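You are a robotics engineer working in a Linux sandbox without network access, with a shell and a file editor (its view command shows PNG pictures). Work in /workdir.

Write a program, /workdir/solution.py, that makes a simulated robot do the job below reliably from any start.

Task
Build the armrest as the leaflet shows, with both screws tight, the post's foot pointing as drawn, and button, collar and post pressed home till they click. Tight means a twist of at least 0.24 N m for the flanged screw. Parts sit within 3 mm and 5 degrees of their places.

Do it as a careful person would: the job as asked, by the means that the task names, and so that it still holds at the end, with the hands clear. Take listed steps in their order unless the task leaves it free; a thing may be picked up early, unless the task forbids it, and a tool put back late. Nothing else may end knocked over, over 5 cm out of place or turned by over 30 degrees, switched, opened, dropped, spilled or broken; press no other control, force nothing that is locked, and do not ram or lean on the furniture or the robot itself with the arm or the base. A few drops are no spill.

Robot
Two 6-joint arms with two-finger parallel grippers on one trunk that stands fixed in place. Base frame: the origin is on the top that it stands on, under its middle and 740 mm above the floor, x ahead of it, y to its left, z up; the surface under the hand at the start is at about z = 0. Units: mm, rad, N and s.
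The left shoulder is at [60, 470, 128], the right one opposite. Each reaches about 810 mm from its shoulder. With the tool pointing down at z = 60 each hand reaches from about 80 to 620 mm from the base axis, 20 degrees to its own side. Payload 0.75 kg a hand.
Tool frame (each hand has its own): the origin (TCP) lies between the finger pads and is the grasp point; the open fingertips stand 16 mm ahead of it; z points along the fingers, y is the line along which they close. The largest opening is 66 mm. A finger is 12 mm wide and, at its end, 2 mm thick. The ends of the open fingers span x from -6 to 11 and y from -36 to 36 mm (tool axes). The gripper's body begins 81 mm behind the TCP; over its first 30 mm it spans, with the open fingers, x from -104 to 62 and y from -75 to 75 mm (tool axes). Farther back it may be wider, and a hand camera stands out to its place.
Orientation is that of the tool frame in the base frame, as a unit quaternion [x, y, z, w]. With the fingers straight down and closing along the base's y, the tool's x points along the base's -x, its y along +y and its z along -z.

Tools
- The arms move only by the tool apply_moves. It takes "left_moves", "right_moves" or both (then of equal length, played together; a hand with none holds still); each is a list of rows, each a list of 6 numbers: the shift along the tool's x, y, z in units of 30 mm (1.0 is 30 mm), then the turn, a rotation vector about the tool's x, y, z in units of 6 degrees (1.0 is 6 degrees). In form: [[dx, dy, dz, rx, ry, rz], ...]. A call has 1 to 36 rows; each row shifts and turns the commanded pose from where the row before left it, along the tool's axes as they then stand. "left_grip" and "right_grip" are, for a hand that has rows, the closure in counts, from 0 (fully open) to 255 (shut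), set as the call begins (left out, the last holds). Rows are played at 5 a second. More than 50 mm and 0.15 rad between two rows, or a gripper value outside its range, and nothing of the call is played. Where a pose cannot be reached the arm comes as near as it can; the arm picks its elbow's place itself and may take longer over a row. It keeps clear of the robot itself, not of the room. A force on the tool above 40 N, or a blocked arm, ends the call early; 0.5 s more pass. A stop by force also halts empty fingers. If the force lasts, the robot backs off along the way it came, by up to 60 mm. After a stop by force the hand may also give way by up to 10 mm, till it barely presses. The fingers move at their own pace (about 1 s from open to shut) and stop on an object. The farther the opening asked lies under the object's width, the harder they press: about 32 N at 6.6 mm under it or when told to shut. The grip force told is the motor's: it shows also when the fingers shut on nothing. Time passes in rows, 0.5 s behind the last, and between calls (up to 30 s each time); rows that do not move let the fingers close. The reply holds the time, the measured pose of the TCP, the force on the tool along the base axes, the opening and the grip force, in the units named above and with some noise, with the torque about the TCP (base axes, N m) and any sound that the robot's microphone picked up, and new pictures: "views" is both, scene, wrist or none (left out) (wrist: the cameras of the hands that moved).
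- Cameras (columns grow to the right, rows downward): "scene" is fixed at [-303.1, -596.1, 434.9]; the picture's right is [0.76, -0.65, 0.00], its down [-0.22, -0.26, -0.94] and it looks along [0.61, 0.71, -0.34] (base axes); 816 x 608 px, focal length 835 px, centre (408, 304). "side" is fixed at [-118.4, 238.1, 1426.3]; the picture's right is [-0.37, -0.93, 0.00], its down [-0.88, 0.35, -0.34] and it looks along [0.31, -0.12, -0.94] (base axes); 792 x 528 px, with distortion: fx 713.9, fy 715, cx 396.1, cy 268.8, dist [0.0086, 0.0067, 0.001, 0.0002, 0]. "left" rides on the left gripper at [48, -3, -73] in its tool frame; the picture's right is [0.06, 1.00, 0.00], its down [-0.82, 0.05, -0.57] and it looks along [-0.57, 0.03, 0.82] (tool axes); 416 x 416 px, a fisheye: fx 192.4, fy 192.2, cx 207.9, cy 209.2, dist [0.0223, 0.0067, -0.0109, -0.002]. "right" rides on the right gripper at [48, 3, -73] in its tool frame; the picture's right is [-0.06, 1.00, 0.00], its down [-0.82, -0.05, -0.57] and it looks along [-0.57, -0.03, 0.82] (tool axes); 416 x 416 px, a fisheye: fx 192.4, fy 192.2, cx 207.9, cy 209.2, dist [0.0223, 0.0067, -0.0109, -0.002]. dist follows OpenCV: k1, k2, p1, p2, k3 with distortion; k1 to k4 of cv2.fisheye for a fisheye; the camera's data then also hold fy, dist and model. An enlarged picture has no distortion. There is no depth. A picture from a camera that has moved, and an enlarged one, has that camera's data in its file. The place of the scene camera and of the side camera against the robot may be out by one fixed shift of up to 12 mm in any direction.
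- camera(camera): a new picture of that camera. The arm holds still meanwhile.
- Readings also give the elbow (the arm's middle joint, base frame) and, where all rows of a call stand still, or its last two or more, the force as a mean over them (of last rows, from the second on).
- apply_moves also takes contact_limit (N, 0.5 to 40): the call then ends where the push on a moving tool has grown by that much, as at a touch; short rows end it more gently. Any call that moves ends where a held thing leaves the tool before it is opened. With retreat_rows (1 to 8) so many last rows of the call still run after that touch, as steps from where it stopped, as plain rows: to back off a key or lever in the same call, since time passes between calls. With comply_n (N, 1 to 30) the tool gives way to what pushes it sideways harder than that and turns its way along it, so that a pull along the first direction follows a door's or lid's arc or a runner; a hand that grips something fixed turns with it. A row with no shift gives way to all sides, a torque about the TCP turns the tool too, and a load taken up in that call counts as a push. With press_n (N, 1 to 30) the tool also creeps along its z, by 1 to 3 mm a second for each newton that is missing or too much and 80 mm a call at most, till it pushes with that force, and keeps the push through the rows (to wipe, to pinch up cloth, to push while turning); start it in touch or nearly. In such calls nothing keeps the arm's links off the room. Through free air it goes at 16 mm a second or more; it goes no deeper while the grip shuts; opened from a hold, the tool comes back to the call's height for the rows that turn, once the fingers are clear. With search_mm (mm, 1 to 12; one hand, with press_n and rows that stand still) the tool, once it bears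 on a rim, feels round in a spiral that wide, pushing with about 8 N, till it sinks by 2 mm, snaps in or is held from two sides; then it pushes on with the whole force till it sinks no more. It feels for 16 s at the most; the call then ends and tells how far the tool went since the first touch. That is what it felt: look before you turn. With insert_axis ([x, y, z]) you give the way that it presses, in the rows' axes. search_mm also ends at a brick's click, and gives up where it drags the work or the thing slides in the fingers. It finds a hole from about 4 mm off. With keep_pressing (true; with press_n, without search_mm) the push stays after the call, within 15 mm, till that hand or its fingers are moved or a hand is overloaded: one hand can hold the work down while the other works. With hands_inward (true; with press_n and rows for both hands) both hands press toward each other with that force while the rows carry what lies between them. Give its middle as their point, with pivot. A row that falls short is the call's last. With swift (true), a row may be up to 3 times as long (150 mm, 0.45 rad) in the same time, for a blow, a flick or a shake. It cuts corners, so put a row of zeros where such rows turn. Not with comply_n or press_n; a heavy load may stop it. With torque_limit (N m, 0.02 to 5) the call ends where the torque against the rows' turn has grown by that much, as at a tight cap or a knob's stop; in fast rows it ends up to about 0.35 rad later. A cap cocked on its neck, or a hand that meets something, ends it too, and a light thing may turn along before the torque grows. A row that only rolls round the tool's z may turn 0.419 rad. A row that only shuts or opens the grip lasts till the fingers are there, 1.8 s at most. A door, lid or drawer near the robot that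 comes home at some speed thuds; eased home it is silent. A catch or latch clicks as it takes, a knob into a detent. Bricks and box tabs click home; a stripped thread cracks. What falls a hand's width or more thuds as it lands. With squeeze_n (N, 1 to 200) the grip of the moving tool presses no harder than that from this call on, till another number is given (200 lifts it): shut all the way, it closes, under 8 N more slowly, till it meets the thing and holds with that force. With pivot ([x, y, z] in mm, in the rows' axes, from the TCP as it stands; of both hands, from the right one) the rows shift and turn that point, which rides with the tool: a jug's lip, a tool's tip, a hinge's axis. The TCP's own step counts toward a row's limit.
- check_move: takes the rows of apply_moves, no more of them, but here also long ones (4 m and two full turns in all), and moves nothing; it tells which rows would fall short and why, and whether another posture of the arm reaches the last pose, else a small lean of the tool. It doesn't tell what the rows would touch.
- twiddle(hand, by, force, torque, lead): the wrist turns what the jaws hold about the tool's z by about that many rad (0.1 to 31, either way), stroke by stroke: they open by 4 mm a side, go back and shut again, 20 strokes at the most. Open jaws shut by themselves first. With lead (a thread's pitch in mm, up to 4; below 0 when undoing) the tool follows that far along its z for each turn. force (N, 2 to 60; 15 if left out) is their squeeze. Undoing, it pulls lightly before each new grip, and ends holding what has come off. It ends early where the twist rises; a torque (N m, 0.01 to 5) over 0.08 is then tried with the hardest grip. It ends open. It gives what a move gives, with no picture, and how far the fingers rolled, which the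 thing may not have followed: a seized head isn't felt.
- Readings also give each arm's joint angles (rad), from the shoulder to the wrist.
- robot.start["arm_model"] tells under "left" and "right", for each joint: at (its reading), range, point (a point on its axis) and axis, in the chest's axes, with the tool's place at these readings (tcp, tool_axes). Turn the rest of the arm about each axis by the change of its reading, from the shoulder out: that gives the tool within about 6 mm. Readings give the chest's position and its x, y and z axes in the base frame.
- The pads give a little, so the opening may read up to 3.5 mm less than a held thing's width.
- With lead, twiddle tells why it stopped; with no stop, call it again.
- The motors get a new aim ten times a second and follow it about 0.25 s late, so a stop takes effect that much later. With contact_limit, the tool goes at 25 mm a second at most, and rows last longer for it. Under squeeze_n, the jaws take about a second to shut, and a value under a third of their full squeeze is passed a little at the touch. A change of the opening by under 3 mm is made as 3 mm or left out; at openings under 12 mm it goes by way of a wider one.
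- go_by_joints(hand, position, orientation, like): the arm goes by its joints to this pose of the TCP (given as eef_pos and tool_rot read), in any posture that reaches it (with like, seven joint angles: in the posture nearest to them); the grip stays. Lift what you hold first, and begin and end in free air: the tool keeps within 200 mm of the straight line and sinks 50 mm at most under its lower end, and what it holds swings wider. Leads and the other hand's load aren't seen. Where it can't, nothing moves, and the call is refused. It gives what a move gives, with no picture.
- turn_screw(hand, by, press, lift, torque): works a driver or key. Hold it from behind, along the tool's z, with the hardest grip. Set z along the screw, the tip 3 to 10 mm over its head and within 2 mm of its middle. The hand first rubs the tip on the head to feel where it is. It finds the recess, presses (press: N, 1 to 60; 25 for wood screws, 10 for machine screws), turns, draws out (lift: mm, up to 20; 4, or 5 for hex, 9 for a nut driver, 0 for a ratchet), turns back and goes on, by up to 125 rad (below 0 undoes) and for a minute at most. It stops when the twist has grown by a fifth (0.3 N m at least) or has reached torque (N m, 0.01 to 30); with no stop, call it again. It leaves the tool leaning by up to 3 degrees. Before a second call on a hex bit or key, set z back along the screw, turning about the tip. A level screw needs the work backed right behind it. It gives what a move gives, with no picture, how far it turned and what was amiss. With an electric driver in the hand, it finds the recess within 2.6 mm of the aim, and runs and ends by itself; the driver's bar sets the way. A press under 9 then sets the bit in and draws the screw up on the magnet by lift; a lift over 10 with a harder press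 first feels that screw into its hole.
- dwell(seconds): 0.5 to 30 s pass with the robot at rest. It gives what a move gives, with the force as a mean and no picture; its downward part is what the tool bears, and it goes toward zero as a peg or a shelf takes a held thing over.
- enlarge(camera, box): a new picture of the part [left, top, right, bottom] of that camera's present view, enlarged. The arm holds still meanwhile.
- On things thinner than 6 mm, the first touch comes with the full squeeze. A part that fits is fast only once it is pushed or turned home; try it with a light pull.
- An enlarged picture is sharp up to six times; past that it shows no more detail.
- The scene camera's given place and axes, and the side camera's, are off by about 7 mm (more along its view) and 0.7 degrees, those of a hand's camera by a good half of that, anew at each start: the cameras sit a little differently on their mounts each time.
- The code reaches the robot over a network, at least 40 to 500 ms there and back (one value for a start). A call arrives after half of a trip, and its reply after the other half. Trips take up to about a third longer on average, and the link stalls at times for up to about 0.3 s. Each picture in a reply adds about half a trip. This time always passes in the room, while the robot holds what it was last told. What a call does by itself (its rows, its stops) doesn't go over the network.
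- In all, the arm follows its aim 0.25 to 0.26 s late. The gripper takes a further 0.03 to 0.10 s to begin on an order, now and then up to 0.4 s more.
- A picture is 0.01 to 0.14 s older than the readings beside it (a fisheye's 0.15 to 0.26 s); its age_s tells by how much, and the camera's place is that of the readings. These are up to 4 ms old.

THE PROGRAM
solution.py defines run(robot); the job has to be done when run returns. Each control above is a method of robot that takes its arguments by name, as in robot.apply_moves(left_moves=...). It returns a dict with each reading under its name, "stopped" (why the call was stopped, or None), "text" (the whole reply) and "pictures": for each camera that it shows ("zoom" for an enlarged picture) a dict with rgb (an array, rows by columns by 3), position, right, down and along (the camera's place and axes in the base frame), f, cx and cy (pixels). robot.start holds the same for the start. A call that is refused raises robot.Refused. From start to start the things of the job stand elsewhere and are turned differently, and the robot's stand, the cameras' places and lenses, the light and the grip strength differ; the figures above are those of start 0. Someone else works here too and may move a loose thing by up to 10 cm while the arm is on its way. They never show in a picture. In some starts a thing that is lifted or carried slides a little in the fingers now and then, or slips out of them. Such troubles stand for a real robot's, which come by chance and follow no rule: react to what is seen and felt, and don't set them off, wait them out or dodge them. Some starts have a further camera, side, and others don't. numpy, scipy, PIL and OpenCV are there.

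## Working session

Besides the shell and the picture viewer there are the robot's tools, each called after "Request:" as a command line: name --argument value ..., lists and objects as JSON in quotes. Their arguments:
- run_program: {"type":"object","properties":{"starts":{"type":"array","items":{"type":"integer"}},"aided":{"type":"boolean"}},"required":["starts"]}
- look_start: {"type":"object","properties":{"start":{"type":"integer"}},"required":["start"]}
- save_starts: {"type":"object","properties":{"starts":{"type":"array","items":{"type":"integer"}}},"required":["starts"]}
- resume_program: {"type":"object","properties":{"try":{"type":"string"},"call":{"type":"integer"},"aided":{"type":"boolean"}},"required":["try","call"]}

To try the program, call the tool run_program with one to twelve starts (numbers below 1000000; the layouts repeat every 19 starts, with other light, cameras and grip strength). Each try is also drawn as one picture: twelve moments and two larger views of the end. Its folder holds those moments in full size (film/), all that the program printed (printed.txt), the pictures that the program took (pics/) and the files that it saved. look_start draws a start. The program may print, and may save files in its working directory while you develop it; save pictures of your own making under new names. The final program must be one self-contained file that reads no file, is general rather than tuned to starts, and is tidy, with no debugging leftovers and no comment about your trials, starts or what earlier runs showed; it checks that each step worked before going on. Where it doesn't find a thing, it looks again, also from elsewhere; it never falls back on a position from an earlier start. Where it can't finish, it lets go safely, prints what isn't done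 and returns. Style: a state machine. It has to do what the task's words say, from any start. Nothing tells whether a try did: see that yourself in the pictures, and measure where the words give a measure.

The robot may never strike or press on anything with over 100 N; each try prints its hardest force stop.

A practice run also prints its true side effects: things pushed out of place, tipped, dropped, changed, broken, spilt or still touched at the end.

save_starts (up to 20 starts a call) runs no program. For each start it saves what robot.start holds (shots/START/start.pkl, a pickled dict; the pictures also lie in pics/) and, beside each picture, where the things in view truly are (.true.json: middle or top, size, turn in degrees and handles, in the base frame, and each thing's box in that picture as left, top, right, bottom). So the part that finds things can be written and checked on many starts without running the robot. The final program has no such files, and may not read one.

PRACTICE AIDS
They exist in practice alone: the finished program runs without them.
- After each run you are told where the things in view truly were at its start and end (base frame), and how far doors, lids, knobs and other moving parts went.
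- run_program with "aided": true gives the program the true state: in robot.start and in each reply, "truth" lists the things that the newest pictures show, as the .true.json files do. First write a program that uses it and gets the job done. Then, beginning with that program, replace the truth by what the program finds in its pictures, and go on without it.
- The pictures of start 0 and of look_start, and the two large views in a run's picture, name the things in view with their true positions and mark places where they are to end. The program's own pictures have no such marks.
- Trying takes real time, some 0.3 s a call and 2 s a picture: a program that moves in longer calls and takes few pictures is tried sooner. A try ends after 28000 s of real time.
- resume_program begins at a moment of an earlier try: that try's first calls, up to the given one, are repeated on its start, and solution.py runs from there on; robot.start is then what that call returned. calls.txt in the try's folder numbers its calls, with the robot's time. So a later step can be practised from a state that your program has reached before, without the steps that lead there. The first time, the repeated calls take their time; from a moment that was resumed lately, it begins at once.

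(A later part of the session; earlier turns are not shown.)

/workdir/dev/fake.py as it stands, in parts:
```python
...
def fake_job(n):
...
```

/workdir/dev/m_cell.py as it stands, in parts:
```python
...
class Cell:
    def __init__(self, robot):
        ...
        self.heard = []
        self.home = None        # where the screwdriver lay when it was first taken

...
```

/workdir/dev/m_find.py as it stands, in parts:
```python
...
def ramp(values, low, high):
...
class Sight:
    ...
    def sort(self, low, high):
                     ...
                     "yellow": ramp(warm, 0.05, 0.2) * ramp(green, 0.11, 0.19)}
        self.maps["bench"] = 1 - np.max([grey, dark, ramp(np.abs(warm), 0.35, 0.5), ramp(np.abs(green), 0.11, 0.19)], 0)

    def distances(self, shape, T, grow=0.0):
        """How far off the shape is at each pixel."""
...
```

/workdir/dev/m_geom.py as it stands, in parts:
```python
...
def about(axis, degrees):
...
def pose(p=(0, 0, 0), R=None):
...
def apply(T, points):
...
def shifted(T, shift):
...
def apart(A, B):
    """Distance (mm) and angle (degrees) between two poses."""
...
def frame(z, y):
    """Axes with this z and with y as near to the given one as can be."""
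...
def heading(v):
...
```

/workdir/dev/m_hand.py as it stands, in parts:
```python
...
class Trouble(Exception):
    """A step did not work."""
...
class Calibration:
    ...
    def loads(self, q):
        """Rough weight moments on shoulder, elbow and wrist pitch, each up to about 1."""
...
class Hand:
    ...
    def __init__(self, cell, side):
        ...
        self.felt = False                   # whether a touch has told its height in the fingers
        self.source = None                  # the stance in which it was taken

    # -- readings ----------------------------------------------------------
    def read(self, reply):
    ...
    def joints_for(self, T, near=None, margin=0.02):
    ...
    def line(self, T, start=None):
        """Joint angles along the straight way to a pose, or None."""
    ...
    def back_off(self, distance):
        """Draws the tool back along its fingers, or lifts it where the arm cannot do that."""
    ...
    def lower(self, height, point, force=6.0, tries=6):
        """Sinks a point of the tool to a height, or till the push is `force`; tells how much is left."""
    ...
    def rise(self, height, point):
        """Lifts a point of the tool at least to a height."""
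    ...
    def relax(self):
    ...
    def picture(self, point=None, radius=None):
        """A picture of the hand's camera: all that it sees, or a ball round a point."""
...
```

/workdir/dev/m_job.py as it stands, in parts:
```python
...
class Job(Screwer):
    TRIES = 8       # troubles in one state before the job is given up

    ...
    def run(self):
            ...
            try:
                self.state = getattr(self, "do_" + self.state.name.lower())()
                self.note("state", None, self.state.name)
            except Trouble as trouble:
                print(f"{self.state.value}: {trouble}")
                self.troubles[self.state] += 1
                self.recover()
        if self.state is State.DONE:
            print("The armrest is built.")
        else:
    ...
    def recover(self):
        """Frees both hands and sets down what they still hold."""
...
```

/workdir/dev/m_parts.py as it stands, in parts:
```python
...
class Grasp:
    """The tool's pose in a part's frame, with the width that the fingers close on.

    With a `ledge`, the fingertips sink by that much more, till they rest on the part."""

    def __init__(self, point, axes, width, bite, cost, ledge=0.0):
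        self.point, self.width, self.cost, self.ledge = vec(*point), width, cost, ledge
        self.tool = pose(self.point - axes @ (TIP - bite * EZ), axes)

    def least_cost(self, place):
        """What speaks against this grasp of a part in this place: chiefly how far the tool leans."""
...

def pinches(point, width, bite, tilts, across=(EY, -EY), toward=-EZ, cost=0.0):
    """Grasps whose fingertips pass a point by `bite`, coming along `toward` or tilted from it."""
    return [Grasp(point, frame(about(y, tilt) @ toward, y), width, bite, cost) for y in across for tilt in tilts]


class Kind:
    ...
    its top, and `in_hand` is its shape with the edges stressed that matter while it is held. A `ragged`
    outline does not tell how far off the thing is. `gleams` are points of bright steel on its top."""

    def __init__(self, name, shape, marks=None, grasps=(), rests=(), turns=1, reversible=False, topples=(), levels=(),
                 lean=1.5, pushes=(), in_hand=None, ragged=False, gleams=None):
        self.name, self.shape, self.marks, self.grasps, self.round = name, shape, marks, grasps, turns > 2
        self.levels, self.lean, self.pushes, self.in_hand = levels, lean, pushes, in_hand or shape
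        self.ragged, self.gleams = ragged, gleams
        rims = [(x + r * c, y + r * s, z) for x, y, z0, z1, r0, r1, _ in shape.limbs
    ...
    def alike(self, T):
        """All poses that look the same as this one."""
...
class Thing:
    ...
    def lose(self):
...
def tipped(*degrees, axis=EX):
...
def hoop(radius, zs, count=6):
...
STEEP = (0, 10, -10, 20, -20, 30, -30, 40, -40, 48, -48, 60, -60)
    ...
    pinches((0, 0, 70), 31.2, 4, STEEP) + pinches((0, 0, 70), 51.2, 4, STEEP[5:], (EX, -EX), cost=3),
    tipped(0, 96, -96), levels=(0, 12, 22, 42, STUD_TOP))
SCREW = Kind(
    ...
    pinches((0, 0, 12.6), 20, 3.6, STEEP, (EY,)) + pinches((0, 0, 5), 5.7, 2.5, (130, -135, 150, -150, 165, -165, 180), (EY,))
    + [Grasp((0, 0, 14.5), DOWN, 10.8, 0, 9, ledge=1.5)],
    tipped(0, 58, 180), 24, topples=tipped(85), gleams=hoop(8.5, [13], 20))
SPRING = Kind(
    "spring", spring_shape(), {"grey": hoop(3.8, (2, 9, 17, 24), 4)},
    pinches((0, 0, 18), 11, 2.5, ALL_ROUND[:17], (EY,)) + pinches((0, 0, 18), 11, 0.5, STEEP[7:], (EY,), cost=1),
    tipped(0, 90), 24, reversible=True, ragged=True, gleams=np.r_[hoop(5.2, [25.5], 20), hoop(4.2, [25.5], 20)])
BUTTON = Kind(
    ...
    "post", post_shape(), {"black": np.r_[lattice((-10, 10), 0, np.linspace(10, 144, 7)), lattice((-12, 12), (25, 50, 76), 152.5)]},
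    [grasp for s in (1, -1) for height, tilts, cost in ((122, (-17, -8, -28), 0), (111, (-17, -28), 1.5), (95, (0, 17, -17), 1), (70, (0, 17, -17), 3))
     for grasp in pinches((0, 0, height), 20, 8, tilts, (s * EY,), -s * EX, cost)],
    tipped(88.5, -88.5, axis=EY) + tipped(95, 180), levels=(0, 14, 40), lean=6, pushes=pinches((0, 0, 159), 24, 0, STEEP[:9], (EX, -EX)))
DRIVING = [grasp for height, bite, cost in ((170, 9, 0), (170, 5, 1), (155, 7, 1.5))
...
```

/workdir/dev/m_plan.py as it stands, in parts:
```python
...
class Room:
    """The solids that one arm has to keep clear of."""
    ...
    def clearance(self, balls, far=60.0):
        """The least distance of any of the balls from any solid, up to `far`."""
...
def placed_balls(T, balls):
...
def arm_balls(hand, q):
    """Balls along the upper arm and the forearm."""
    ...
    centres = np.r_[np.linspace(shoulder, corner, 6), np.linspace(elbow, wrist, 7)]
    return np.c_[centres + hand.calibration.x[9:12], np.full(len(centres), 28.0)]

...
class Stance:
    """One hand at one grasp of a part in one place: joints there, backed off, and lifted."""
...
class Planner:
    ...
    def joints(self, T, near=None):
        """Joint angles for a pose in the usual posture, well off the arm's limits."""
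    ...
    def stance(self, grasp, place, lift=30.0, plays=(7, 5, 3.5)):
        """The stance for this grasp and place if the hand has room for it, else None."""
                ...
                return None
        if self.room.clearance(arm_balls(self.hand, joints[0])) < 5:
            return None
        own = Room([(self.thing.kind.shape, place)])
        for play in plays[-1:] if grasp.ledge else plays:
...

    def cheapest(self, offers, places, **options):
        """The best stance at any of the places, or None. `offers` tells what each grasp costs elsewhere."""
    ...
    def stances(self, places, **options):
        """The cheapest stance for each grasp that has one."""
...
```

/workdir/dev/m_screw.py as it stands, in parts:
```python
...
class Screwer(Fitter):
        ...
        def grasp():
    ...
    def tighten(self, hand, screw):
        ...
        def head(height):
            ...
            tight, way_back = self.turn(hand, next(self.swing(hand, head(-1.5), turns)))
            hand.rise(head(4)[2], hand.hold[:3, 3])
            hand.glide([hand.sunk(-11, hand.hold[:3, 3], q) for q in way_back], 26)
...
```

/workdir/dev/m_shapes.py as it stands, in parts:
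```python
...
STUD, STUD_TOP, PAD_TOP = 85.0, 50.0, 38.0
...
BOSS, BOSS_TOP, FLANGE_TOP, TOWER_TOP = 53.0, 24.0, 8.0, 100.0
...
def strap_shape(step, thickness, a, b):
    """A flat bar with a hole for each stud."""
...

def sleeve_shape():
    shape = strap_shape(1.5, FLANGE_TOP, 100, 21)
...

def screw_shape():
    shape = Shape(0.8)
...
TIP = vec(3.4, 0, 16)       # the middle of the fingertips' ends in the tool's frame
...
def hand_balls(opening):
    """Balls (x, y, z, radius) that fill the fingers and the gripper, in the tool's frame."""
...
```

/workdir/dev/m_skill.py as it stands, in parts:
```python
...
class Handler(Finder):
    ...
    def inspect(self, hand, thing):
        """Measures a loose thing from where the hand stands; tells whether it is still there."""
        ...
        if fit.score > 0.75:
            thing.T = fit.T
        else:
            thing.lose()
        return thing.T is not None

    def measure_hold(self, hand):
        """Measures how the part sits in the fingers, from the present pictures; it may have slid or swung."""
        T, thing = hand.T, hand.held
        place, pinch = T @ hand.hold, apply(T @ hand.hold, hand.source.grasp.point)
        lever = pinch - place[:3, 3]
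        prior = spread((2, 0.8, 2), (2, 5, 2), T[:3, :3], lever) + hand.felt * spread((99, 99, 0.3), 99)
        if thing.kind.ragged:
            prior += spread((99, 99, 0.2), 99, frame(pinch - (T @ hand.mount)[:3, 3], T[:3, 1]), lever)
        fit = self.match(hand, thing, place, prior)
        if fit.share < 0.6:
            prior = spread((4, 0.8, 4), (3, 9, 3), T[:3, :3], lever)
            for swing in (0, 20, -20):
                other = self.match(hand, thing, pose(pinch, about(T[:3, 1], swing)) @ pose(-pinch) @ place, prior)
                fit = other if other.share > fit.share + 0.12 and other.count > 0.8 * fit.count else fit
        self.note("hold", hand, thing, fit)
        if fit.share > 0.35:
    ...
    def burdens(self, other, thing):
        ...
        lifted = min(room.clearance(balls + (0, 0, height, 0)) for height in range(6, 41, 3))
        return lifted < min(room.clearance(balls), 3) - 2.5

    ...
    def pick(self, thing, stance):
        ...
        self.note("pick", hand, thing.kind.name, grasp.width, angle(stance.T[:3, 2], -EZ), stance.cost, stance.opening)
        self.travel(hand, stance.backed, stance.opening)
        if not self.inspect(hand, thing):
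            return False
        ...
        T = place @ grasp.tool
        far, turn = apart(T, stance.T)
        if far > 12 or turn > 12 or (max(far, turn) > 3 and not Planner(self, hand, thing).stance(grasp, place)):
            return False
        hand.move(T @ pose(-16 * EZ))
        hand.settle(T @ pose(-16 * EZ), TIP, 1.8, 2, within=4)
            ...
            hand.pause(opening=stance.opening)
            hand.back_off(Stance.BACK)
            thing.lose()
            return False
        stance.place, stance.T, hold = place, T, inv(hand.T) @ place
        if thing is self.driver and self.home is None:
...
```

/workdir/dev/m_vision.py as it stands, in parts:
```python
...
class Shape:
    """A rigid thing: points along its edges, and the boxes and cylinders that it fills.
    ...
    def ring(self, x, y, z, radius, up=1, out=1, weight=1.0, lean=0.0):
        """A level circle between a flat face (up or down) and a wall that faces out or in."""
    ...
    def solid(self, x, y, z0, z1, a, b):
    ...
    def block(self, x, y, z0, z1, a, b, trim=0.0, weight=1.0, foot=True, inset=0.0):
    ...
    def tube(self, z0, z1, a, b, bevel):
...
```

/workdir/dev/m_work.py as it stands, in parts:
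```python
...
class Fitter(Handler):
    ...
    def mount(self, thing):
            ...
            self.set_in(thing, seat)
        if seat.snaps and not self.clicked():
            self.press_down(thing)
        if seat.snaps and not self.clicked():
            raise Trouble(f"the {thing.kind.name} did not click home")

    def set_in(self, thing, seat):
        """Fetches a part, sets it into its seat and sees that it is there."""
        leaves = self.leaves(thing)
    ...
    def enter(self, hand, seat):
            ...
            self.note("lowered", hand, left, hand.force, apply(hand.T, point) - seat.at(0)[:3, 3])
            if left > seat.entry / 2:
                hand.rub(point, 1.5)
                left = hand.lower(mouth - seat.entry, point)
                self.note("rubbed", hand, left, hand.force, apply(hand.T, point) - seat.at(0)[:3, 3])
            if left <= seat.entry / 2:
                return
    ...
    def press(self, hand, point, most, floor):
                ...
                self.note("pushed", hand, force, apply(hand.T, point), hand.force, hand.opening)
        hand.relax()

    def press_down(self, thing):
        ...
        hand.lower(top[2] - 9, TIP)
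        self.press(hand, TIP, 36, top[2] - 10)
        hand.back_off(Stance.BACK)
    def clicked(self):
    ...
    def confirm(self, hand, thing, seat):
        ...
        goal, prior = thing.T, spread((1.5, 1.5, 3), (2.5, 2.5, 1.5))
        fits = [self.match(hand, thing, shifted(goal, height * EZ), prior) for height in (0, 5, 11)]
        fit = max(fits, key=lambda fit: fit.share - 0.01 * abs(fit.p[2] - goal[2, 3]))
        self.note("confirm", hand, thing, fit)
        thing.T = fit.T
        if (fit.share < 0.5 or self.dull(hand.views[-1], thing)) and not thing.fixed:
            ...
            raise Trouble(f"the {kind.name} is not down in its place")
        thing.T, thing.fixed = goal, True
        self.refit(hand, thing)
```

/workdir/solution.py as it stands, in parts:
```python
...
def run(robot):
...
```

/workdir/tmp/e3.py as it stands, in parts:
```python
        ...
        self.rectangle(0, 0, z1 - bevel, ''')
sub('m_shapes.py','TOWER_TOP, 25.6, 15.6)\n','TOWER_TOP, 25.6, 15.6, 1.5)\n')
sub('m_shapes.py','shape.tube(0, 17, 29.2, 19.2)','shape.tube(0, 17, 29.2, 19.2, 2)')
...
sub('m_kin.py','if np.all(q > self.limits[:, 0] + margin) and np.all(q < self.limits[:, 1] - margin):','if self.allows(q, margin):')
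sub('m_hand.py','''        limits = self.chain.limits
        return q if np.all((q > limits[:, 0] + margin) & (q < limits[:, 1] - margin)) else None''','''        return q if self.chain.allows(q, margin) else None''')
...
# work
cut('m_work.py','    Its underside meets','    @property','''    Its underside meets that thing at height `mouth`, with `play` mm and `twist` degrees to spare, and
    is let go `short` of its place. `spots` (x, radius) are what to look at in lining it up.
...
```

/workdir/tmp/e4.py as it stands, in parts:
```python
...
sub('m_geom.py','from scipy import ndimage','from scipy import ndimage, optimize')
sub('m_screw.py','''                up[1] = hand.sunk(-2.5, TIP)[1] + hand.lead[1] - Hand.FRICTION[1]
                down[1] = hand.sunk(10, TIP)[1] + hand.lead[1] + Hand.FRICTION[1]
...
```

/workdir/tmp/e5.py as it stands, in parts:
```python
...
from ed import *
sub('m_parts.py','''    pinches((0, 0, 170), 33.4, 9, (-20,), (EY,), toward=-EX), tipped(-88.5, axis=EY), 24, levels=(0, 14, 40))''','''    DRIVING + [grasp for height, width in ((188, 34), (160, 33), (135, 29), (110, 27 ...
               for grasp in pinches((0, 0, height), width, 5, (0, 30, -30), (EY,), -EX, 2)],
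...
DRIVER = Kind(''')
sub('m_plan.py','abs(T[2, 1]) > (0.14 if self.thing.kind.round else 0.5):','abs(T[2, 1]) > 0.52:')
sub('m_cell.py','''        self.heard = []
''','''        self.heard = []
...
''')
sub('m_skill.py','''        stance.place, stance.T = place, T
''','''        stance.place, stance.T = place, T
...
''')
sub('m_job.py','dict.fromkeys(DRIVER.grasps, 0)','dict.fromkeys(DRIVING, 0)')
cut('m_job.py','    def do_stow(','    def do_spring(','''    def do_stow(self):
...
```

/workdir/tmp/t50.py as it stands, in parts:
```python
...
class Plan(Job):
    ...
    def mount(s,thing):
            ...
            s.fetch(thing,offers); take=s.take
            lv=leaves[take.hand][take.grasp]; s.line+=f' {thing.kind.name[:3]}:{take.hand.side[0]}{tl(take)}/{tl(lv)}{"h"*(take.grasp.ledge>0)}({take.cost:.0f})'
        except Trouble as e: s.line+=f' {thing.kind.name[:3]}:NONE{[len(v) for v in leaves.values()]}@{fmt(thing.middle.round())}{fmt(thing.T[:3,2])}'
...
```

```bash
cd /workdir; cp -r dev tmp/dev_050; cat > tmp/e1.py <<'E'
from ed import *
# -- shapes
cut('m_shapes.py','def sleeve_shape():','def screw_shape():','''def add_boss(shape):
    shape.drum(BOSS, 0, FLANGE_TOP, BOSS_TOP, 9.3)
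    shape.ring(BOSS, 0, BOSS_TOP - 0.3, 9.2)
    shape.ring(BOSS, 0, BOSS_TOP - 1, 6.35, out=-1)
    return shape


def sleeve_shape():
    shape = strap_shape(1.5, FLANGE_TOP, 100, 21)
    shape.block(0, 0, FLANGE_TOP, TOWER_TOP, 25.6, 15.6, trim=2, inset=0.65, foot=False)
    shape.boxes.pop()
    shape.tube(FLANGE_TOP, TOWER_TOP, 25.6, 15.6, 1.5)
    return add_boss(shape)


def boss_shape():
    """The sleeve with no edges but those of its boss."""
    shape = Shape(0.8)
    shape.solid(0, 0, 0, FLANGE_TOP - 1, 100, 21)
    shape.solid(0, 0, 0, TOWER_TOP + 1, 27, 17)
    return add_boss(shape)


''')
# -- parts
sub('m_parts.py','''def pinches(point, width, bite, tilts, across=(EY, -EY), toward=-EZ, cost=0.0):
    """Grasps whose fingertips pass a point by `bite`, coming along `toward` or tilted from it."""
    return [Grasp(point, frame(about(y, tilt) @ toward, y), width, bite, cost) for y in across for tilt in tilts]
''','''def pinches(point, width, bite, tilts, across=(EY, -EY), toward=-EZ, cost=0.0, asides=(0,)):
    """Grasps whose fingertips pass a point by `bite`, coming along `toward` or tilted from it."""
    return [Grasp(point, frame(about(y, tilt) @ toward, y), width, bite, cost, aside)
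            for y in across for tilt in tilts for aside in asides]
''')
sub('m_parts.py','''    With a `ledge`, the fingertips sink by that much more, till they rest on the part."""

    def __init__(self, point, axes, width, bite, cost, ledge=0.0):
        self.point, self.width, self.cost, self.ledge = vec(*point), width, cost, ledge
        self.tool = pose(self.point - axes @ (TIP - bite * EZ), axes)
''','''    The fingertips stand `aside` of the point. With a `ledge`, they sink by that much more, till they rest on the part."""

    def __init__(self, point, axes, width, bite, cost, aside=0.0, ledge=0.0):
        self.point, self.width, self.cost, self.ledge = vec(*point), width, cost, ledge
        self.tool = pose(self.point - axes @ (TIP - (aside, 0, bite)), axes)
''')
sub('m_parts.py','''    outline does not tell how far off the thing is. `gleams` are points of bright steel on its top."""
''','''    outline does not tell how far off the thing is. `gleams` are points of bright steel on its top, and a
    `key` is the small shape by which alone its ends differ. The shoulder lifts it up to the load `reach`."""
''')
sub('m_parts.py','''in_hand=None, ragged=False, gleams=None):''','''in_hand=None, ragged=False, gleams=None, key=None, reach=0.93):''')
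sub('m_parts.py','''self.ragged, self.gleams = ragged, gleams''','''self.ragged, self.gleams, self.key, self.reach = ragged, gleams, key, reach''')
sub('m_parts.py','''tipped(0, 96, -96), levels=(0, 12, 22, 42, STUD_TOP))''','''tipped(0, 96, -96), levels=(0, 12, 22, 42, STUD_TOP), key=boss_shape())''')
sub('m_parts.py','''    + [Grasp((0, 0, 14.5), DOWN, 10.8, 0, 9, ledge=1.5)],''','''    + pinches((0, 0, 12.6), 20, 3.2, STEEP[:5], (EY,), cost=4, asides=(3, -3)) + [Grasp((0, 0, 14.5), DOWN, 10.8, 0, 25, ledge=1.5)],''')
sub('m_parts.py','''{"grey": hoop(3.8, (2, 9, 17, 24), 4)}''','''{"coiled": hoop(3.8, (2, 9, 17, 24), 4)}''')
sub('m_parts.py','''pinches((0, 0, 18), 11, 0.5, STEEP[7:], (EY,), cost=1),''','''pinches((0, 0, 18), 11, 0.5, STEEP[7:], (EY,), cost=1)
    + pinches((0, 0, 20), 11, 2.5, STEEP[:3], (EY,), cost=4, asides=(2.5, -2.5)),''')
sub('m_parts.py','''levels=(0, 14, 40), lean=6, pushes=pinches((0, 0, 159), 24, 0, STEEP[:9], (EX, -EX)))''','''levels=(0, 14, 40), lean=6, reach=0.83,
    pushes=pinches((0, 0, 159), 24, 0, STEEP[:9], (EX, -EX)))''')
# -- plan
sub('m_plan.py','''    return np.c_[centres + hand.calibration.x[9:12], np.full(len(centres), 28.0)]''','''    return np.c_[centres + hand.calibration.x[9:12], (28, 28, 28, 35, 45, 56, 55, 40, 28, 28, 28, 28, 28)]''')
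sub('m_plan.py','''        if self.room.clearance(arm_balls(self.hand, joints[0])) < 5:
            return None
''','''        spare = self.thing.kind.reach - max(self.hand.calibration.loads(q)[1, 0] for q in joints[::2])
        if spare < 0 or self.room.clearance(arm_balls(self.hand, joints[0])) < 5:
            return None
''')
cut('m_plan.py','''        own = Room([(self.thing.kind.shape, place)])''','''    def cheapest(''','''        for play in (2.0,) if grasp.ledge else plays:
            opening = min(Hand.OPEN, round(grasp.width + 2 * play))
            low, room = self.elbow_room(T, opening, place)
            if min(low, room) > 0:
                stretch = max(self.stretch(q) for q in joints)
                cost = (grasp.least_cost(place) + (max(0, stretch - 560) / 25) ** 2 + 3 * max(0, 1 - spare / 0.04)
                        + (plays[0] - play) / 2 + 1.5 * max(0, 1 - room / 8) + 2 * max(0, 1.5 - low)
                        + max(0, abs(joints[0][5]) - 2.2) + 2 * max(0, 0.7 - joints[0][4]) + self.hand.mishaps[grasp])
                return Stance(self.hand, grasp, place, joints, opening, cost)
        return None

    def elbow_room(self, T, opening, place):
        """What the gripper has to spare on its way into a grasp: over the bench, and from the things round about."""
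        balls = hand_balls(opening)
        margins = np.interp(balls[:, 2], (-80, -20, 16), (7, 3, 1))
        low = (apply(T, balls[:, :3])[:, 2] - balls[:, 3] - 2 * (margins - 1)).min()
        if low < -2:
            return low, 0
        balls = np.c_[balls[:, :3], balls[:, 3] + margins]
        swept = np.vstack([placed_balls(T @ pose(-back * EZ), balls) for back in (0, 12, 28)])
        room = self.room.clearance(swept, 10)
        return low, room if room < -2 or Room([(self.thing.kind.shape, place)]).clearance(swept, 10) > 0 else -2

''')
sub('m_hand.py','''        self.source = None                  # the stance in which it was taken
''','''        self.source = None                  # the stance in which it was taken
        self.mishaps = collections.Counter()    # what speaks against grasps that have gone wrong
''')
# -- find
sub('m_find.py','''        self.maps["bench"] = 1''','''        self.maps["coiled"] = np.maximum(grey, ramp(self.stripes(np.ascontiguousarray(tint[..., 2])), 0.27, 0.55))
        self.maps["bench"] = 1''')
sub('m_find.py','''    def distances(self, shape, T, grow=0.0):''','''    def stripes(self, bright):
        """The contrast of stripes as fine as a spring's coils. A plain edge has none."""
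        far = np.median(np.linalg.norm(self.floor - self.eye, axis=2))
        brush = cv2.getStructuringElement(cv2.MORPH_ELLIPSE, (max(3, int(2.2 * self.view.f / far) | 1),) * 2)
        return cv2.morphologyEx(bright, cv2.MORPH_CLOSE, brush) - cv2.morphologyEx(bright, cv2.MORPH_OPEN, brush)

    def distances(self, shape, T, grow=0.0):''')
# -- skill
sub('m_skill.py','''            thing.T = fit.T
        else:
            thing.lose()
        return thing.T is not None
''','''            thing.T = fit.T
            self.turned_round(hand, thing)
        else:
            thing.lose()
        return thing.T is not None

    def turned_round(self, hand, thing):
        """Whether a part's key shows at its other end; if so, its pose is put right."""
        key, screens, evidence = thing.kind.key, self.screens(thing), []
        poses = [thing.T, thing.T @ pose(R=about(EZ, 180))]
        for T in poses if key else ():
            view = hand.picture(apply(T, key.rows[:, :3].mean(0)), 26)
            hand.views.remove(view)
            share = fit_shape([view], key, T, spread(1, 0.2), screens, (9, 5, 3)).share
            evidence.append((share - 0.4) * len(seen_edges(view, key, T, screens)[0]))
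            self.note("key", hand, share, evidence[-1])
        if key and evidence[1] > evidence[0] + 8:
            thing.T = poses[1]
        return thing.T is poses[1]
''')
sub('m_skill.py','''        return lifted < min(room.clearance(balls), 3) - 2.5''','''        return lifted < np.clip(room.clearance(balls), 0, 3) - 2.5''')
sub('m_skill.py','''        self.travel(hand, stance.backed, stance.opening)
        if not self.inspect(hand, thing):''','''        self.attempt = stance
        self.travel(hand, stance.backed, stance.opening)
        if not self.inspect(hand, thing):''')
sub('m_skill.py','''        far, turn = apart(T, stance.T)
        if far > 12 or turn > 12 or (max(far, turn) > 3 and not Planner(self, hand, thing).stance(grasp, place)):
            return False
''','''        if (max(apart(T, stance.T)) > 12 or hand.line(T) is None or hand.joints_for(shifted(T, 28 * EZ)) is None
                or min(Planner(self, hand, thing).elbow_room(T, stance.opening, place)) < -1.2):
            return False
''')
sub('m_skill.py','''            hand.back_off(Stance.BACK)
            thing.lose()
            return False''','''            hand.back_off(Stance.BACK)
            hand.mishaps[grasp] += 1
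            thing.lose()
            return False''')
sub('m_cell.py','''        self.home = None ''','''        self.attempt = None     # the stance of the latest try at taking something
        self.home = None ''')
sub('m_job.py','''                self.state = getattr(self, "do_" + self.state.name.lower())()
''','''                self.attempt = None
                self.state = getattr(self, "do_" + self.state.name.lower())()
''')
sub('m_job.py','''                self.troubles[self.state] += 1
                self.recover()''','''                self.troubles[self.state] += 1
                if self.attempt:
                    self.attempt.hand.mishaps[self.attempt.grasp] += 1.5
                self.recover()''')
sub('m_job.py','TRIES = 8 ','TRIES = 12')
# -- work
sub('m_work.py','''        if seat.snaps and not self.clicked():
            self.press_down(thing)
        if seat.snaps and not self.clicked():
            raise Trouble''','''        if seat.snaps and not self.clicked():
            try:
                self.press_down(thing)
            finally:
                thing.fixed = self.clicked()
        if not thing.fixed:
            raise Trouble''')
sub('m_work.py','''            if left > seat.entry / 2:
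                hand.rub''','''            if left > seat.entry / 3 and math.dist(apply(hand.T, point)[:2], apply(T, point)[:2] + aside[:2]) < 1.35:
                hand.rub''')
sub('m_work.py','''            if left <= seat.entry / 2:''','''            if left <= seat.entry / 3:''')
sub('m_work.py','self.press(hand, TIP, 36, top[2] - 10)','self.press(hand, TIP, 33, top[2] - 10)')
sub('m_work.py','''        fits = [self.match(hand, thing, shifted(goal, height * EZ), prior) for height in (0, 5, 11)]
''','''        fits = [self.match(hand, thing, shifted(goal, height * EZ), prior) for height in (0, 5, 11)]
        if seat.snaps and not thing.fixed:
            fits.append(self.match(hand, thing, shifted(goal, 5 * EZ), spread(2.5, (9, 9, 2), offset=thing.middle - goal[:3, 3])))
''')
sub('m_work.py','''        thing.T, thing.fixed = goal, True
''','''        if self.turned_round(hand, thing):
            raise Trouble(f"the {kind.name} is the wrong way round")
        thing.T, thing.fixed = goal, True
''')
# -- screw
sub('m_screw.py','''            hand.rise(head(4)[2], hand.hold[:3, 3])''','''            hand.relax()
            hand.rise(head(4)[2], hand.hold[:3, 3])''')
E
cd tmp && python e1.py && cd .. && cat dev/header.txt && sed -i 's/({take.cost:.0f})/({take.cost:.0f},w{max(st.hand.calibration.loads(q)[1,0] for st in (take,lv) for q in (st.q,st.lifted))*100:.0f})/' tmp/t50.py && (cd tmp; python t50.py 0 > a0.txt 2>&1 & python t50.py 1 > a1.txt 2>&1; wait; cat a0.txt a1.txt)
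```

```text
"""Builds the armrest of the leaflet with a two-armed robot.

Things are found by colour and measured by fitting their edges in the hand cameras' pictures. The wooden
jig serves as the reference that corrects each arm's readings. `Job`, at the end, is the state machine.
"""
 0 A[8s] pla:l0/0(2,w76) sle:l0/0(1,w74) scr:r0/0(2,w73) scr:l10/10(2,w81) drv:1 spr:r20/20(5,w85) but:r10/10(1,w74) col:r20/20(3,w78) pos:r16/73(14,w78)
 2 A[8s] pla:l10/10(4,w83) sle:l20/20(2,w79) scr:r0/0(12,w72) scr:l10/10(2,w82) drv:1 spr:r10/10(2,w72) but:r10/10(1,w72) col:r20/20(2,w76) <pos r3/2 z95 to [500.0 -420.0] tilt 88> pos:r16/73(13,w65)
 4 A[7s] pla:l0/0(2,w79) sle:l10/10(0,w74) scr:r0/0(2,w62) scr:l0/0(1,w65) drv:2 spr:r20/20(6,w88) but:r20/20(2,w58) col:r10/10(1,w69) pos:r11/73(13,w62)
 6 A[6s] pla:l10/10(4,w83) sle:l20/20(2,w79) scr:r0/0(1,w72) scr:r18/40(7,w83) drv:1 spr:r10/10(2,w80) but:r10/10(1,w72) col:r30/30(10,w84) <scr r20/19 z170 to [140.0 -225.0] tilt 88> pos:r28/73(14,w65)
 8 A[7s] pla:l10/10(4,w83) sle:l20/20(2,w79) scr:r20/20(6,w73) scr:l0/0(1,w75) drv:1 spr:r10/10(3,w86) but:r10/10(1,w77) col:r20/20(2,w76) pos:r16/73(13,w65)
10 A[8s] pla:l10/10(4,w83) sle:l20/20(2,w79) scr:r0/0(12,w72) scr:l0/0(1,w75) drv:1 spr:r42/48(13,w76) but:r40/40(12,w93) col:r20/20(2,w78) <pos r11/19 z95 to [140.0 -210.0] tilt 88> pos:r16/73(13,w65)
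12 <scr r20/20 z13 to [365.0 -225.0] tilt 0> A[15s] pla:l10/10(4,w83) sle:l30/30(11,w79) scr:r0/0(1,w72) scr:l0/0(1,w75) drv:1 <spr l15/0 z18 to [230.0 90.0] tilt 90> spr:r42/48(13,w76)[5s] but:r10/10(1,w76) col:r20/20(2,w76) pos:r16/73(16,w74)
14 A[7s] pla:l0/0(2,w76) sle:l10/10(0,w71) scr:r10/10(2,w81) scr:l20/20(5,w86) drv:1 spr:r20/20(3,w84) but:r20/20(2,w70) col:l10/10(1,w81) pos:r16/73(13,w66)
Traceback (most recent call last):
  File "/workdir/tmp/t50.py", line 16, in mount
    s.fetch(thing,offers); take=s.take
    ~~~~~~~^^^^^^^^^^^^^^
  File "/workdir/dev/m_skill.py", line 69, in fetch
    raise Trouble(f"the {thing.kind.name} is nowhere to be seen")
m_hand.Trouble: the post is nowhere to be seen

During handling of the above exception, another exception occurred:

Traceback (most recent call last):
  File "/workdir/tmp/t50.py", line 35, in <module>
    for n in (range(int(sys.argv[1]),19,2) if len(sys.argv)==2 else map(int,sys.argv[2:])): dry(fake_job(n),f'{n:2d}')
                                                                                            ~~~^^^^^^^^^^^^^^^^^^^^^^^
  File "/workdir/tmp/t50.py", line 32, in dry
    for f in (c.do_spring,c.do_button,c.do_collar,c.do_post): f()
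                                                              ~^^
  File "/workdir/dev/m_job.py", line 158, in do_post
    self.mount(self.post)
    ~~~~~~~~~~^^^^^^^^^^^
  File "/workdir/tmp/t50.py", line 18, in mount
    except Trouble as e: s.line+=f' {thing.kind.name[:3]}:NONE{[len(v) for v in leaves.values()]}@{fmt(thing.middle.round())}{fmt(thing.T[:3,2])}'
                                                                                                       ^^^^^^^^^^^^
  File "/workdir/dev/m_parts.py", line 85, in middle
    return apply(self.T, self.kind.middle)
  File "/workdir/dev/m_geom.py", line 54, in apply
    return np.asarray(points, float) @ T[:3, :3].T + T[:3, 3]
                                       ~^^^^^^^^
TypeError: 'NoneType' object is not subscriptable
 1 <scr l0/0 z5 to [185.0 60.0] tilt 180> A[14s] pla:l10/10(2,w77) sle:l10/10(1,w76) scr:r0/0(1,w78) <scr l50/45 z5 to [230.0 165.0] tilt 85> scr:l38/20(5,w69) drv:1 spr:r10/10(2,w79) but:r20/20(2,w85) <pos l28/16 z122 to [500.0 405.0] tilt 88> col:r30/30(23,w87) <pos l7/7 z122 to [170.0 120.0] tilt 88> pos:r16/73(13,w77)
 3 A[7s] pla:l10/10(2,w77) sle:l10/10(1,w76) scr:r0/0(1,w78) scr:l0/0(2,w80) drv:1 spr:r10/10(2,w79) but:r10/10(1,w79) col:r30/30(7,w88) <pos l0/7 z122 to [170.0 120.0] tilt 88> pos:r16/73(13,w77)
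 5 A[6s] pla:l10/10(4,w83) sle:l20/20(2,w79) scr:r0/0(1,w72) scr:l30/30(5,w86) drv:1 spr:r10/10(2,w84) but:r10/10(1,w79) col:r20/20(8,w81) pos:r15/73(13,w77)
 7 A[8s] pla:l10/10(4,w83) sle:l20/20(2,w79) scr:r0/0(12,w72) scr:l0/0(1,w75) drv:1 spr:r10/10(2,w72) but:r10/10(1,w72) col:r20/20(2,w75) <pos r2/2 z95 to [140.0 -210.0] tilt 88> pos:r16/73(13,w65)
 9 A[7s] pla:l0/0(3,w69) sle:l0/0(0,w67) scr:r10/10(2,w76) scr:l0/0(1,w74) drv:1 spr:l10/10(5,w82) but:r20/20(2,w84) col:l20/20(2,w71) pos:r16/73(17,w73)
11 A[8s] pla:l10/10(4,w83) sle:l20/20(2,w79) scr:r0/0(13,w83) scr:l0/0(1,w75) drv:1 spr:r10/10(2,w72) but:r10/10(1,w72) col:r20/20(2,w76) <pos r4/2 z95 to [140.0 -210.0] tilt 88> pos:r16/73(13,w65)
13 A[6s] pla:l10/10(4,w83) sle:l30/30(11,w79) scr:r0/0(1,w72) scr:l20/20(5,w88) drv:1 spr:r10/10(2,w72) but:r10/10(1,w72) <col r0/0 z15 to [440.0 -360.0] tilt 0> col:r20/20(2,w76) pos:r22/73(15,w81)
15 A[11s] pla:l10/10(2,w77) sle:l10/10(1,w76) scr:r0/0(1,w78) scr:l20/20(4,w77) drv:1 <spr l0/0 z18 to [260.0 150.0] tilt 90> spr:l42/48(13,w83)[6s] but:r10/10(1,w79) col:r30/30(5,w78) pos:r16/73(13,w71)
17 A[7s] pla:l0/0(2,w76) sle:l0/0(1,w74) scr:l10/10(4,w83) scr:l0/0(2,w63) drv:1 spr:r10/10(2,w74) but:r10/10(1,w74) col:r20/20(3,w78) pos:r16/73(16,w72)
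```

```bash
cd /workdir; cat > tmp/t83.py <<'E'
from t50 import *
POST.reach=0.99
for n in range(19):
    c=fake_job(n); th=c.post; out=[]
    for h in c.hands:
        p=Planner(c,h,th); st=p.stances(POST.alike(th.T))
        out+=[(round(max(h.calibration.loads(q)[1,0] for q in (s.q,s.lifted)),3),h.side[0],int(g.point[2]),tl(s)) for g,s in st.items()]
    print(n,fmt(th.middle),'yaw %.0f'%heading(th.T[:3,2]),*['%.3f%s z%d t%s'%o for o in sorted(out)[:3]],sep=' | ')
E
cd tmp; python t83.py; python t50.py 0 18; grep -h "pick . post" -A6 ../runs/050_start16/log.txt | head -12 | cut -c1-200
```

```text
0 | [483.0 -111.0 24.0] | yaw 124 | 0.767r z95 t16 | 0.768r z122 t7 | 0.773r z111 t16
1 | [518.6 19.8 38.9] | yaw 88 | 0.783l z111 t39 | 0.792l z122 t28 | 0.802l z111 t28
2 | [497.1 -160.9 29.3] | yaw 55 | 0.688r z70 t15 | 0.727r z95 t15 | 0.753r z70 t3
3 | [236.1 42.8 29.5] | yaw -0 | 0.585l z70 t8 | 0.599l z95 t8 | 0.613l z70 t9
4 | [383.1 -107.1 27.0] | yaw -115 | 0.595r z111 t22 | 0.616r z122 t11 | 0.632r z111 t11
5 | [529.6 -230.8 21.5] | yaw -90 | 0.766r z111 t26 | 0.771r z122 t15 | 0.777r z111 t15
6 | [449.3 -252.2 40.4] | yaw 133 | 0.479r z122 t24 | 0.481r z122 t28 | 0.482r z111 t28
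7 | [504.0 -185.2 21.4] | yaw -55 | 0.826r z70 t2 | 0.827r z95 t19 | 0.827r z95 t2
8 | [270.0 -148.0 22.0] | yaw -87 | 0.470r z111 t27 | 0.481r z122 t16 | 0.493r z111 t16
9 | [403.2 -142.6 21.0] | yaw 98 | 0.721r z122 t16
10 | [198.8 -40.7 31.4] | yaw -173 | 0.585r z70 t6 | 0.601r z95 t11 | 0.621r z70 t11
11 | [574.0 -332.9 19.9] | yaw 2 | 0.693r z70 t20 | 0.731r z95 t20 | 0.754r z70 t4
12 | [473.8 -205.9 21.0] | yaw -75 | 0.737r z122 t16
13 | [502.1 -211.8 29.1] | yaw -62 | 0.798r z95 t5 | 0.799r z70 t22 | 0.799r z70 t5
14 | [345.0 -182.0 22.0] | yaw 170 | 0.446r z111 t27 | 0.453r z122 t16 | 0.461r z111 t16
15 | [186.1 -189.8 21.4] | yaw -81 | 0.336r z111 t27 | 0.347r z122 t16 | 0.359r z111 t16
16 | [432.9 22.0 28.5] | yaw -85 | 0.843l z70 t21 | 0.874l z95 t21
17 | [480.0 -63.0 29.0] | yaw -168 | 0.702r z111 t27 | 0.720r z122 t16 | 0.735r z111 t16
18 | [510.0 -82.0 28.0] | yaw -174 | 0.719r z111 t27 | 0.736r z122 t16 | 0.751r z111 t16
18 A[6s] pla:l10/10(4,w83) sle:l20/20(2,w79) scr:r0/0(1,w72) scr:l0/0(1,w82) drv:1 spr:r10/10(3,w72) but:r10/10(1,w72) col:r40/40(7,w69) pos:r16/73(14,w74)
59 81s pick l post 20 20.81 5.11 34
64 106s inspect l post sh 0.98 n 648 sc 1.72 moved [-0.21 -0.37 0.90 -0.08 0.42 0.06] p [435.2 23.5 29.3] tilt 88 ERR [-0.35 -1.33 0.34] yaw 15 tilt 88 z -4.0 #12
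68 112s at grasp l [-0.77 -0.56 -0.57] [-9.4 7.9 -0.3]
70 114s closed l 19.70 32.90 20
  [72 apply_moves] stopped in row 5 (left hand): the force on the tool passed its limit at 40 N (the readings are from after the stop); the commanded pose is now the measured one None
72 TROUBLE ARRANGE m_hand.Stopped: the left hand was stopped: stopped in row 5 (left hand): the force on the tool passed its limit at 40 N (the readings are from after the stop); the commanded pose is
79 123s hold l post sh 0.92 n 446 sc 0.00 moved [0.1 -0.6 -0.1 -2.0 0.8 0.6] p [435.0 24.1 55.2] tilt 86 ERR [0.44 -1.74 -0.84] yaw 26 tilt 86 z 19.0 #13
```

```bash
cd /workdir; tmp/tr.sh 050_start16 66 84 1; echo; grep -n "pick . post" runs/050_start1/log.txt | head -3; tmp/tr.sh 050_start1 700 730 1 | head -30
```

```text
66 l 5 move d dq -11 16 26 -6 -37 8 a-q -3 4 -27 -2 13 -4 [467.9 33.6 12.4] [-4.1 4.1 1.4] -0.04 34.0
67 l 1 settle d dq -1 2 -3 0 2 -0 a-q -2 2 -32 -2 17 -7 [467.7 33.2 12.4] [-8.5 8.1 -0.2] 0.04 34.0
68 l 1 settle d dq -1 6 -20 0 12 -3 a-q -2 -4 -18 -2 7 -7 [468.5 31.8 15.0] [-9.4 7.9 -0.3] 0.04 34.0
69 l 1 pick d dq 0 2 -6 2 8 -4 a-q -2 -6 -12 -4 -0 -3 [468.3 32.3 15.5] [-7.7 7.7 0.3] 0.02 19.7
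70 l 1 pick d dq -0 0 0 0 0 -0 a-q -2 -6 -12 -4 -1 -3 [468.2 32.3 15.4] [-4.3 4.8 3.5] 0.03 19.7
71 l 6 move d dq 0 -9 -68 12 85 -38 a-q -2 -69 -21 -6 2 3 [461.9 107.0 46.8] [1.5 -0.3 -8.1] 0.05 19.7
72 l 42 drive d dq 8 -43 82 2 67 -18 a-q 0 0 0 0 0 0 [443.8 127.6 51.0] [0.6 0.0 -3.5] -0.03 19.7
73 l 1 free d dq -3 1 -9 0 -4 2 a-q 3 -37 -6 -6 4 1 [444.8 124.7 52.4] [3.9 -3.6 -5.8] 0.02 19.7
74 l 6 retreat d dq -2 -18 -99 4 80 -23 a-q 3 -49 4 -6 -2 -4 [447.9 122.1 90.9] [2.6 -1.1 -8.2] 0.02 19.7
76 l 3 drive d dq -5 30 51 -7 -178 54 a-q -3 -8 -11 -10 -4 0 [463.9 105.8 47.5] [1.60 -0.40 -1.70] 0.01 19.7
77 l 1 look d dq 0 -0 2 -1 -2 0 a-q -3 -7 -13 -10 -2 0 [463.9 105.7 47.2] [1.12 -0.46 -1.41] -0.04 19.7
80 l 5 move d dq -9 43 -26 24 -13 6 a-q -2 -15 -15 -5 -1 1 [466.3 102.8 26.3] [-7.4 7.1 -2.9] -0.05 19.7
81 l 2 lower d dq -0 8 3 1 -3 -0 a-q -2 -9 -17 -6 2 1 [465.6 103.4 20.7] [-1.10 1.50 -1.00] -0.05 19.7
82 l 1 release d dq -0 0 0 -2 -4 0 a-q -2 -9 -17 -4 6 1 [471.3 31.0 16.4] [-0.99 0.65 0.41] -0.01 33.7
83 l 7 back_off d dq 19 -71 -35 -0 86 -4 a-q 4 -45 -30 -2 13 -8 [475.5 41.6 68.8] [0.1 -0.3 -3.9] 0.04 33.7
84 r 1 free d dq 1 -0 0 0 -1 2 a-q -3 -13 -5 -2 -1 -3 [294.9 -430.1 233.6] [1.00 0.30 1.60] 0.02 66.0

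232:709 1176s pick l post 20 27.60 1.38 34
266:804 1299s pick l post 20 6.50 0.07 34
273:832 1342s pick r post 20 15.50 15.01 34
701 l 17 drive dq 21 216 -396 -3 179 1941 a-q -2 -6 -17 2 3 -10 [490.2 95.0 95.4] [-5.6 5.0 -1.6] 0.01 65.7
702 l 1 look dq 0 1 -1 -0 0 1 a-q -2 -7 -16 2 2 -11 [490.5 95.0 95.5] [-5.2 3.9 -0.8] -0.01 65.7
705 l 23 drive dq 413 -785 600 34 446 -2290 a-q -5 -30 5 -2 5 -21 [339.3 383.3 234.7] [4.5 -2.1 2.5] 0.01 65.7
706 r 15 drive dq 545 1113 -1023 26 -371 -1129 a-q 5 -0 -24 2 0 -1 [506.1 -72.9 84.3] [-8.0 -8.4 -1.0] -0.03 65.5
707 r 1 look dq 1 1 -2 0 -0 -2 a-q 4 -1 -23 1 0 0 [506.0 -72.3 84.5] [-8.4 -7.5 -1.9] -0.02 65.5
710 r 15 drive dq -537 -1107 1014 -21 368 1138 a-q -6 -24 3 -2 4 0 [298.6 -429.7 233.5] [5.7 0.9 1.3] 0.03 65.5
711 l 13 drive dq -337 830 -503 -442 -587 1094 a-q -3 -2 -21 -9 -5 2 [475.2 70.7 58.4] [-5.5 4.3 -0.1] -0.11 33.6
712 l 1 look dq 0 1 -0 -3 -5 7 a-q -3 -3 -21 -6 -1 -5 [476.0 69.9 58.6] [-3.5 3.0 1.0] -0.07 33.6
715 l 4 move dq -15 64 -43 5 10 -54 a-q -5 -3 -22 -2 3 -18 [473.6 61.2 35.9] [-6.7 5.5 0.1] -0.01 33.6
716 l 5 move dq -13 36 -18 -0 -25 -11 a-q -4 -6 -16 -11 -6 -10 [474.5 52.9 21.9] [-7.6 5.4 0.6] -0.08 33.6
717 l 1 pick dq -0 1 -1 -7 -3 0 a-q -4 -7 -15 -4 -3 -10 [474.6 51.3 22.5] [-5.3 4.4 0.7] -0.08 19.7
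718 l 1 pick dq 0 0 -0 -0 -0 -0 a-q -4 -7 -15 -3 -3 -10 [474.7 51.3 22.5] [-4.7 3.9 1.1] -0.10 19.7
719 l 6 move dq -1 -25 -36 21 68 -31 a-q -3 -63 -21 -7 -1 -15 [472.8 -62.2 70.7] [0.4 -0.5 -7.3] 0.11 19.7
720 l 27 drive dq 256 -435 691 672 -170 -2145 a-q -3 -13 5 3 -7 -5 [570.5 396.6 48.5] [1.30 0.40 -2.00] 0.06 19.7
721 l 1 look dq -1 0 3 0 -2 0 a-q -2 -14 2 3 -5 -5 [569.9 396.4 47.5] [1.48 -0.56 -1.48] 0.05 19.7
724 l 6 move dq 4 28 39 25 -89 -21 a-q -3 -14 5 8 -8 -12 [573.3 397.4 29.4] [2.5 -1.6 -0.8] 0.09 19.7
725 l 3 lower dq 0 16 4 6 -6 -3 a-q -3 -10 2 2 -3 -8 [572.0 398.6 21.1] [1.30 -0.90 0.00] 0.10 19.7
726 l 1 lower dq 0 0 -0 1 0 -0 a-q -3 -9 2 1 -3 -8 [572.1 398.7 21.1] [0.5 -1.3 2.4] 0.18 19.7
727 l 1 lower dq 1 0 0 -2 -0 3 a-q -4 -7 2 3 -3 -11 [572.2 398.8 20.9] [-4.4 1.1 3.1] 0.02 19.7
728 l 1 lower dq 0 -0 -0 -0 -0 2 a-q -5 -5 2 3 -3 -13 [572.3 398.7 20.9] [-2.3 0.3 6.6] 0.08 19.7
729 l 1 release dq 0 0 0 0 0 0 a-q -5 -5 2 3 -3 -13 [470.1 339.7 16.1] [-0.97 0.33 0.48] -0.03 27.7
730 l 7 back_off dq -14 -98 -23 -25 103 24 a-q -13 -41 -11 2 7 -10 [463.7 335.6 61.7] [-0.8 0.3 -4.3] -0.03 27.7
```

```bash
cd /workdir; cat > tmp/e1.py <<'E'
from ed import *
cut('m_parts.py','''    [grasp for s in (1, -1) for height''','''    tipped(88.5, -88.5''','''    [grasp for height, tilts, cost in ((122, (-17, -8, -28), 0), (111, (-17, -28), 1.5), (95, (0, 17, -17), 1),
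                                       (70, (0, 17, -17), 3), (45, (0, 17, -17, 30, -30), 6))
     for s in (1, -1) for grasp in pinches((0, 0, height), 20, 8, tilts, (s * EY,), -s * EX, cost)],
''')
E
cd tmp; python e1.py; python t83.py | sed -n '2p;8p;10p;13p;14p;17p'; python t50.py 0 16 7
```

```text
1 | [518.6 19.8 38.9] | yaw 88 | 0.783l z111 t39 | 0.792l z122 t28 | 0.802l z111 t28
7 | [504.0 -185.2 21.4] | yaw -55 | 0.826r z70 t2 | 0.827r z45 t15 | 0.827r z45 t2
9 | [403.2 -142.6 21.0] | yaw 98 | 0.548r z45 t31 | 0.564r z45 t18 | 0.596r z45 t1
12 | [473.8 -205.9 21.0] | yaw -75 | 0.737r z122 t16 | 0.783r z45 t2 | 0.810r z45 t18
13 | [502.1 -211.8 29.1] | yaw -62 | 0.798r z45 t22 | 0.798r z95 t5 | 0.799r z70 t22
16 | [432.9 22.0 28.5] | yaw -85 | 0.782l z45 t33 | 0.814l z45 t21 | 0.843l z70 t21
16 <pos l33/60 z45 to [470.0 375.0] tilt 180> A[16s] pla:l0/0(2,w76) sle:l10/10(0,w71) scr:r20/20(4,w84) scr:l10/10(2,w74) drv:1 spr:r10/10(2,w74) but:r10/10(1,w82) col:r20/20(5,w78) <pos l73/19 z95 to [455.0 405.0] tilt 88> pos:l16/73(13,w67)
 7 A[8s] pla:l10/10(4,w83) sle:l20/20(2,w79) scr:r0/0(12,w72) scr:l0/0(1,w75) drv:1 spr:r10/10(2,w72) but:r10/10(1,w72) col:r20/20(2,w75) <pos r2/2 z95 to [140.0 -210.0] tilt 88> pos:r16/73(13,w65)
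```

View /workdir/runs/050_start16/n012_inspect.jpg

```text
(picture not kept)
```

```bash
cd /workdir; cat build.py; cp tmp/devsol.py solution.py
```

```text
"""Joins dev/m_*.py into one file: build.py OUT"""
import re, sys, ast
ORDER='geom vision kin shapes hand parts plan cell find move stock skill work screw job'.split()
head=open('/workdir/dev/header.txt').read()
out=[]
for name in ORDER:
    lines=open(f'/workdir/dev/m_{name}.py').read().split('\n')
    lines=[l for l in lines if not re.match(r'from m_\w+ import \*',l) and not l.strip().startswith('self.note(') and not l.strip().startswith('self.cell.note(')]
    out.append('\n'.join(lines).strip('\n'))
text=head+'\n\n\n'.join(out)+'\n'
ast.parse(text)
assert '.note(' not in text
open(sys.argv[1],'w').write(text)
print(len(text.split('\n')),'lines; longest',max(map(len,text.split('\n'))))
```

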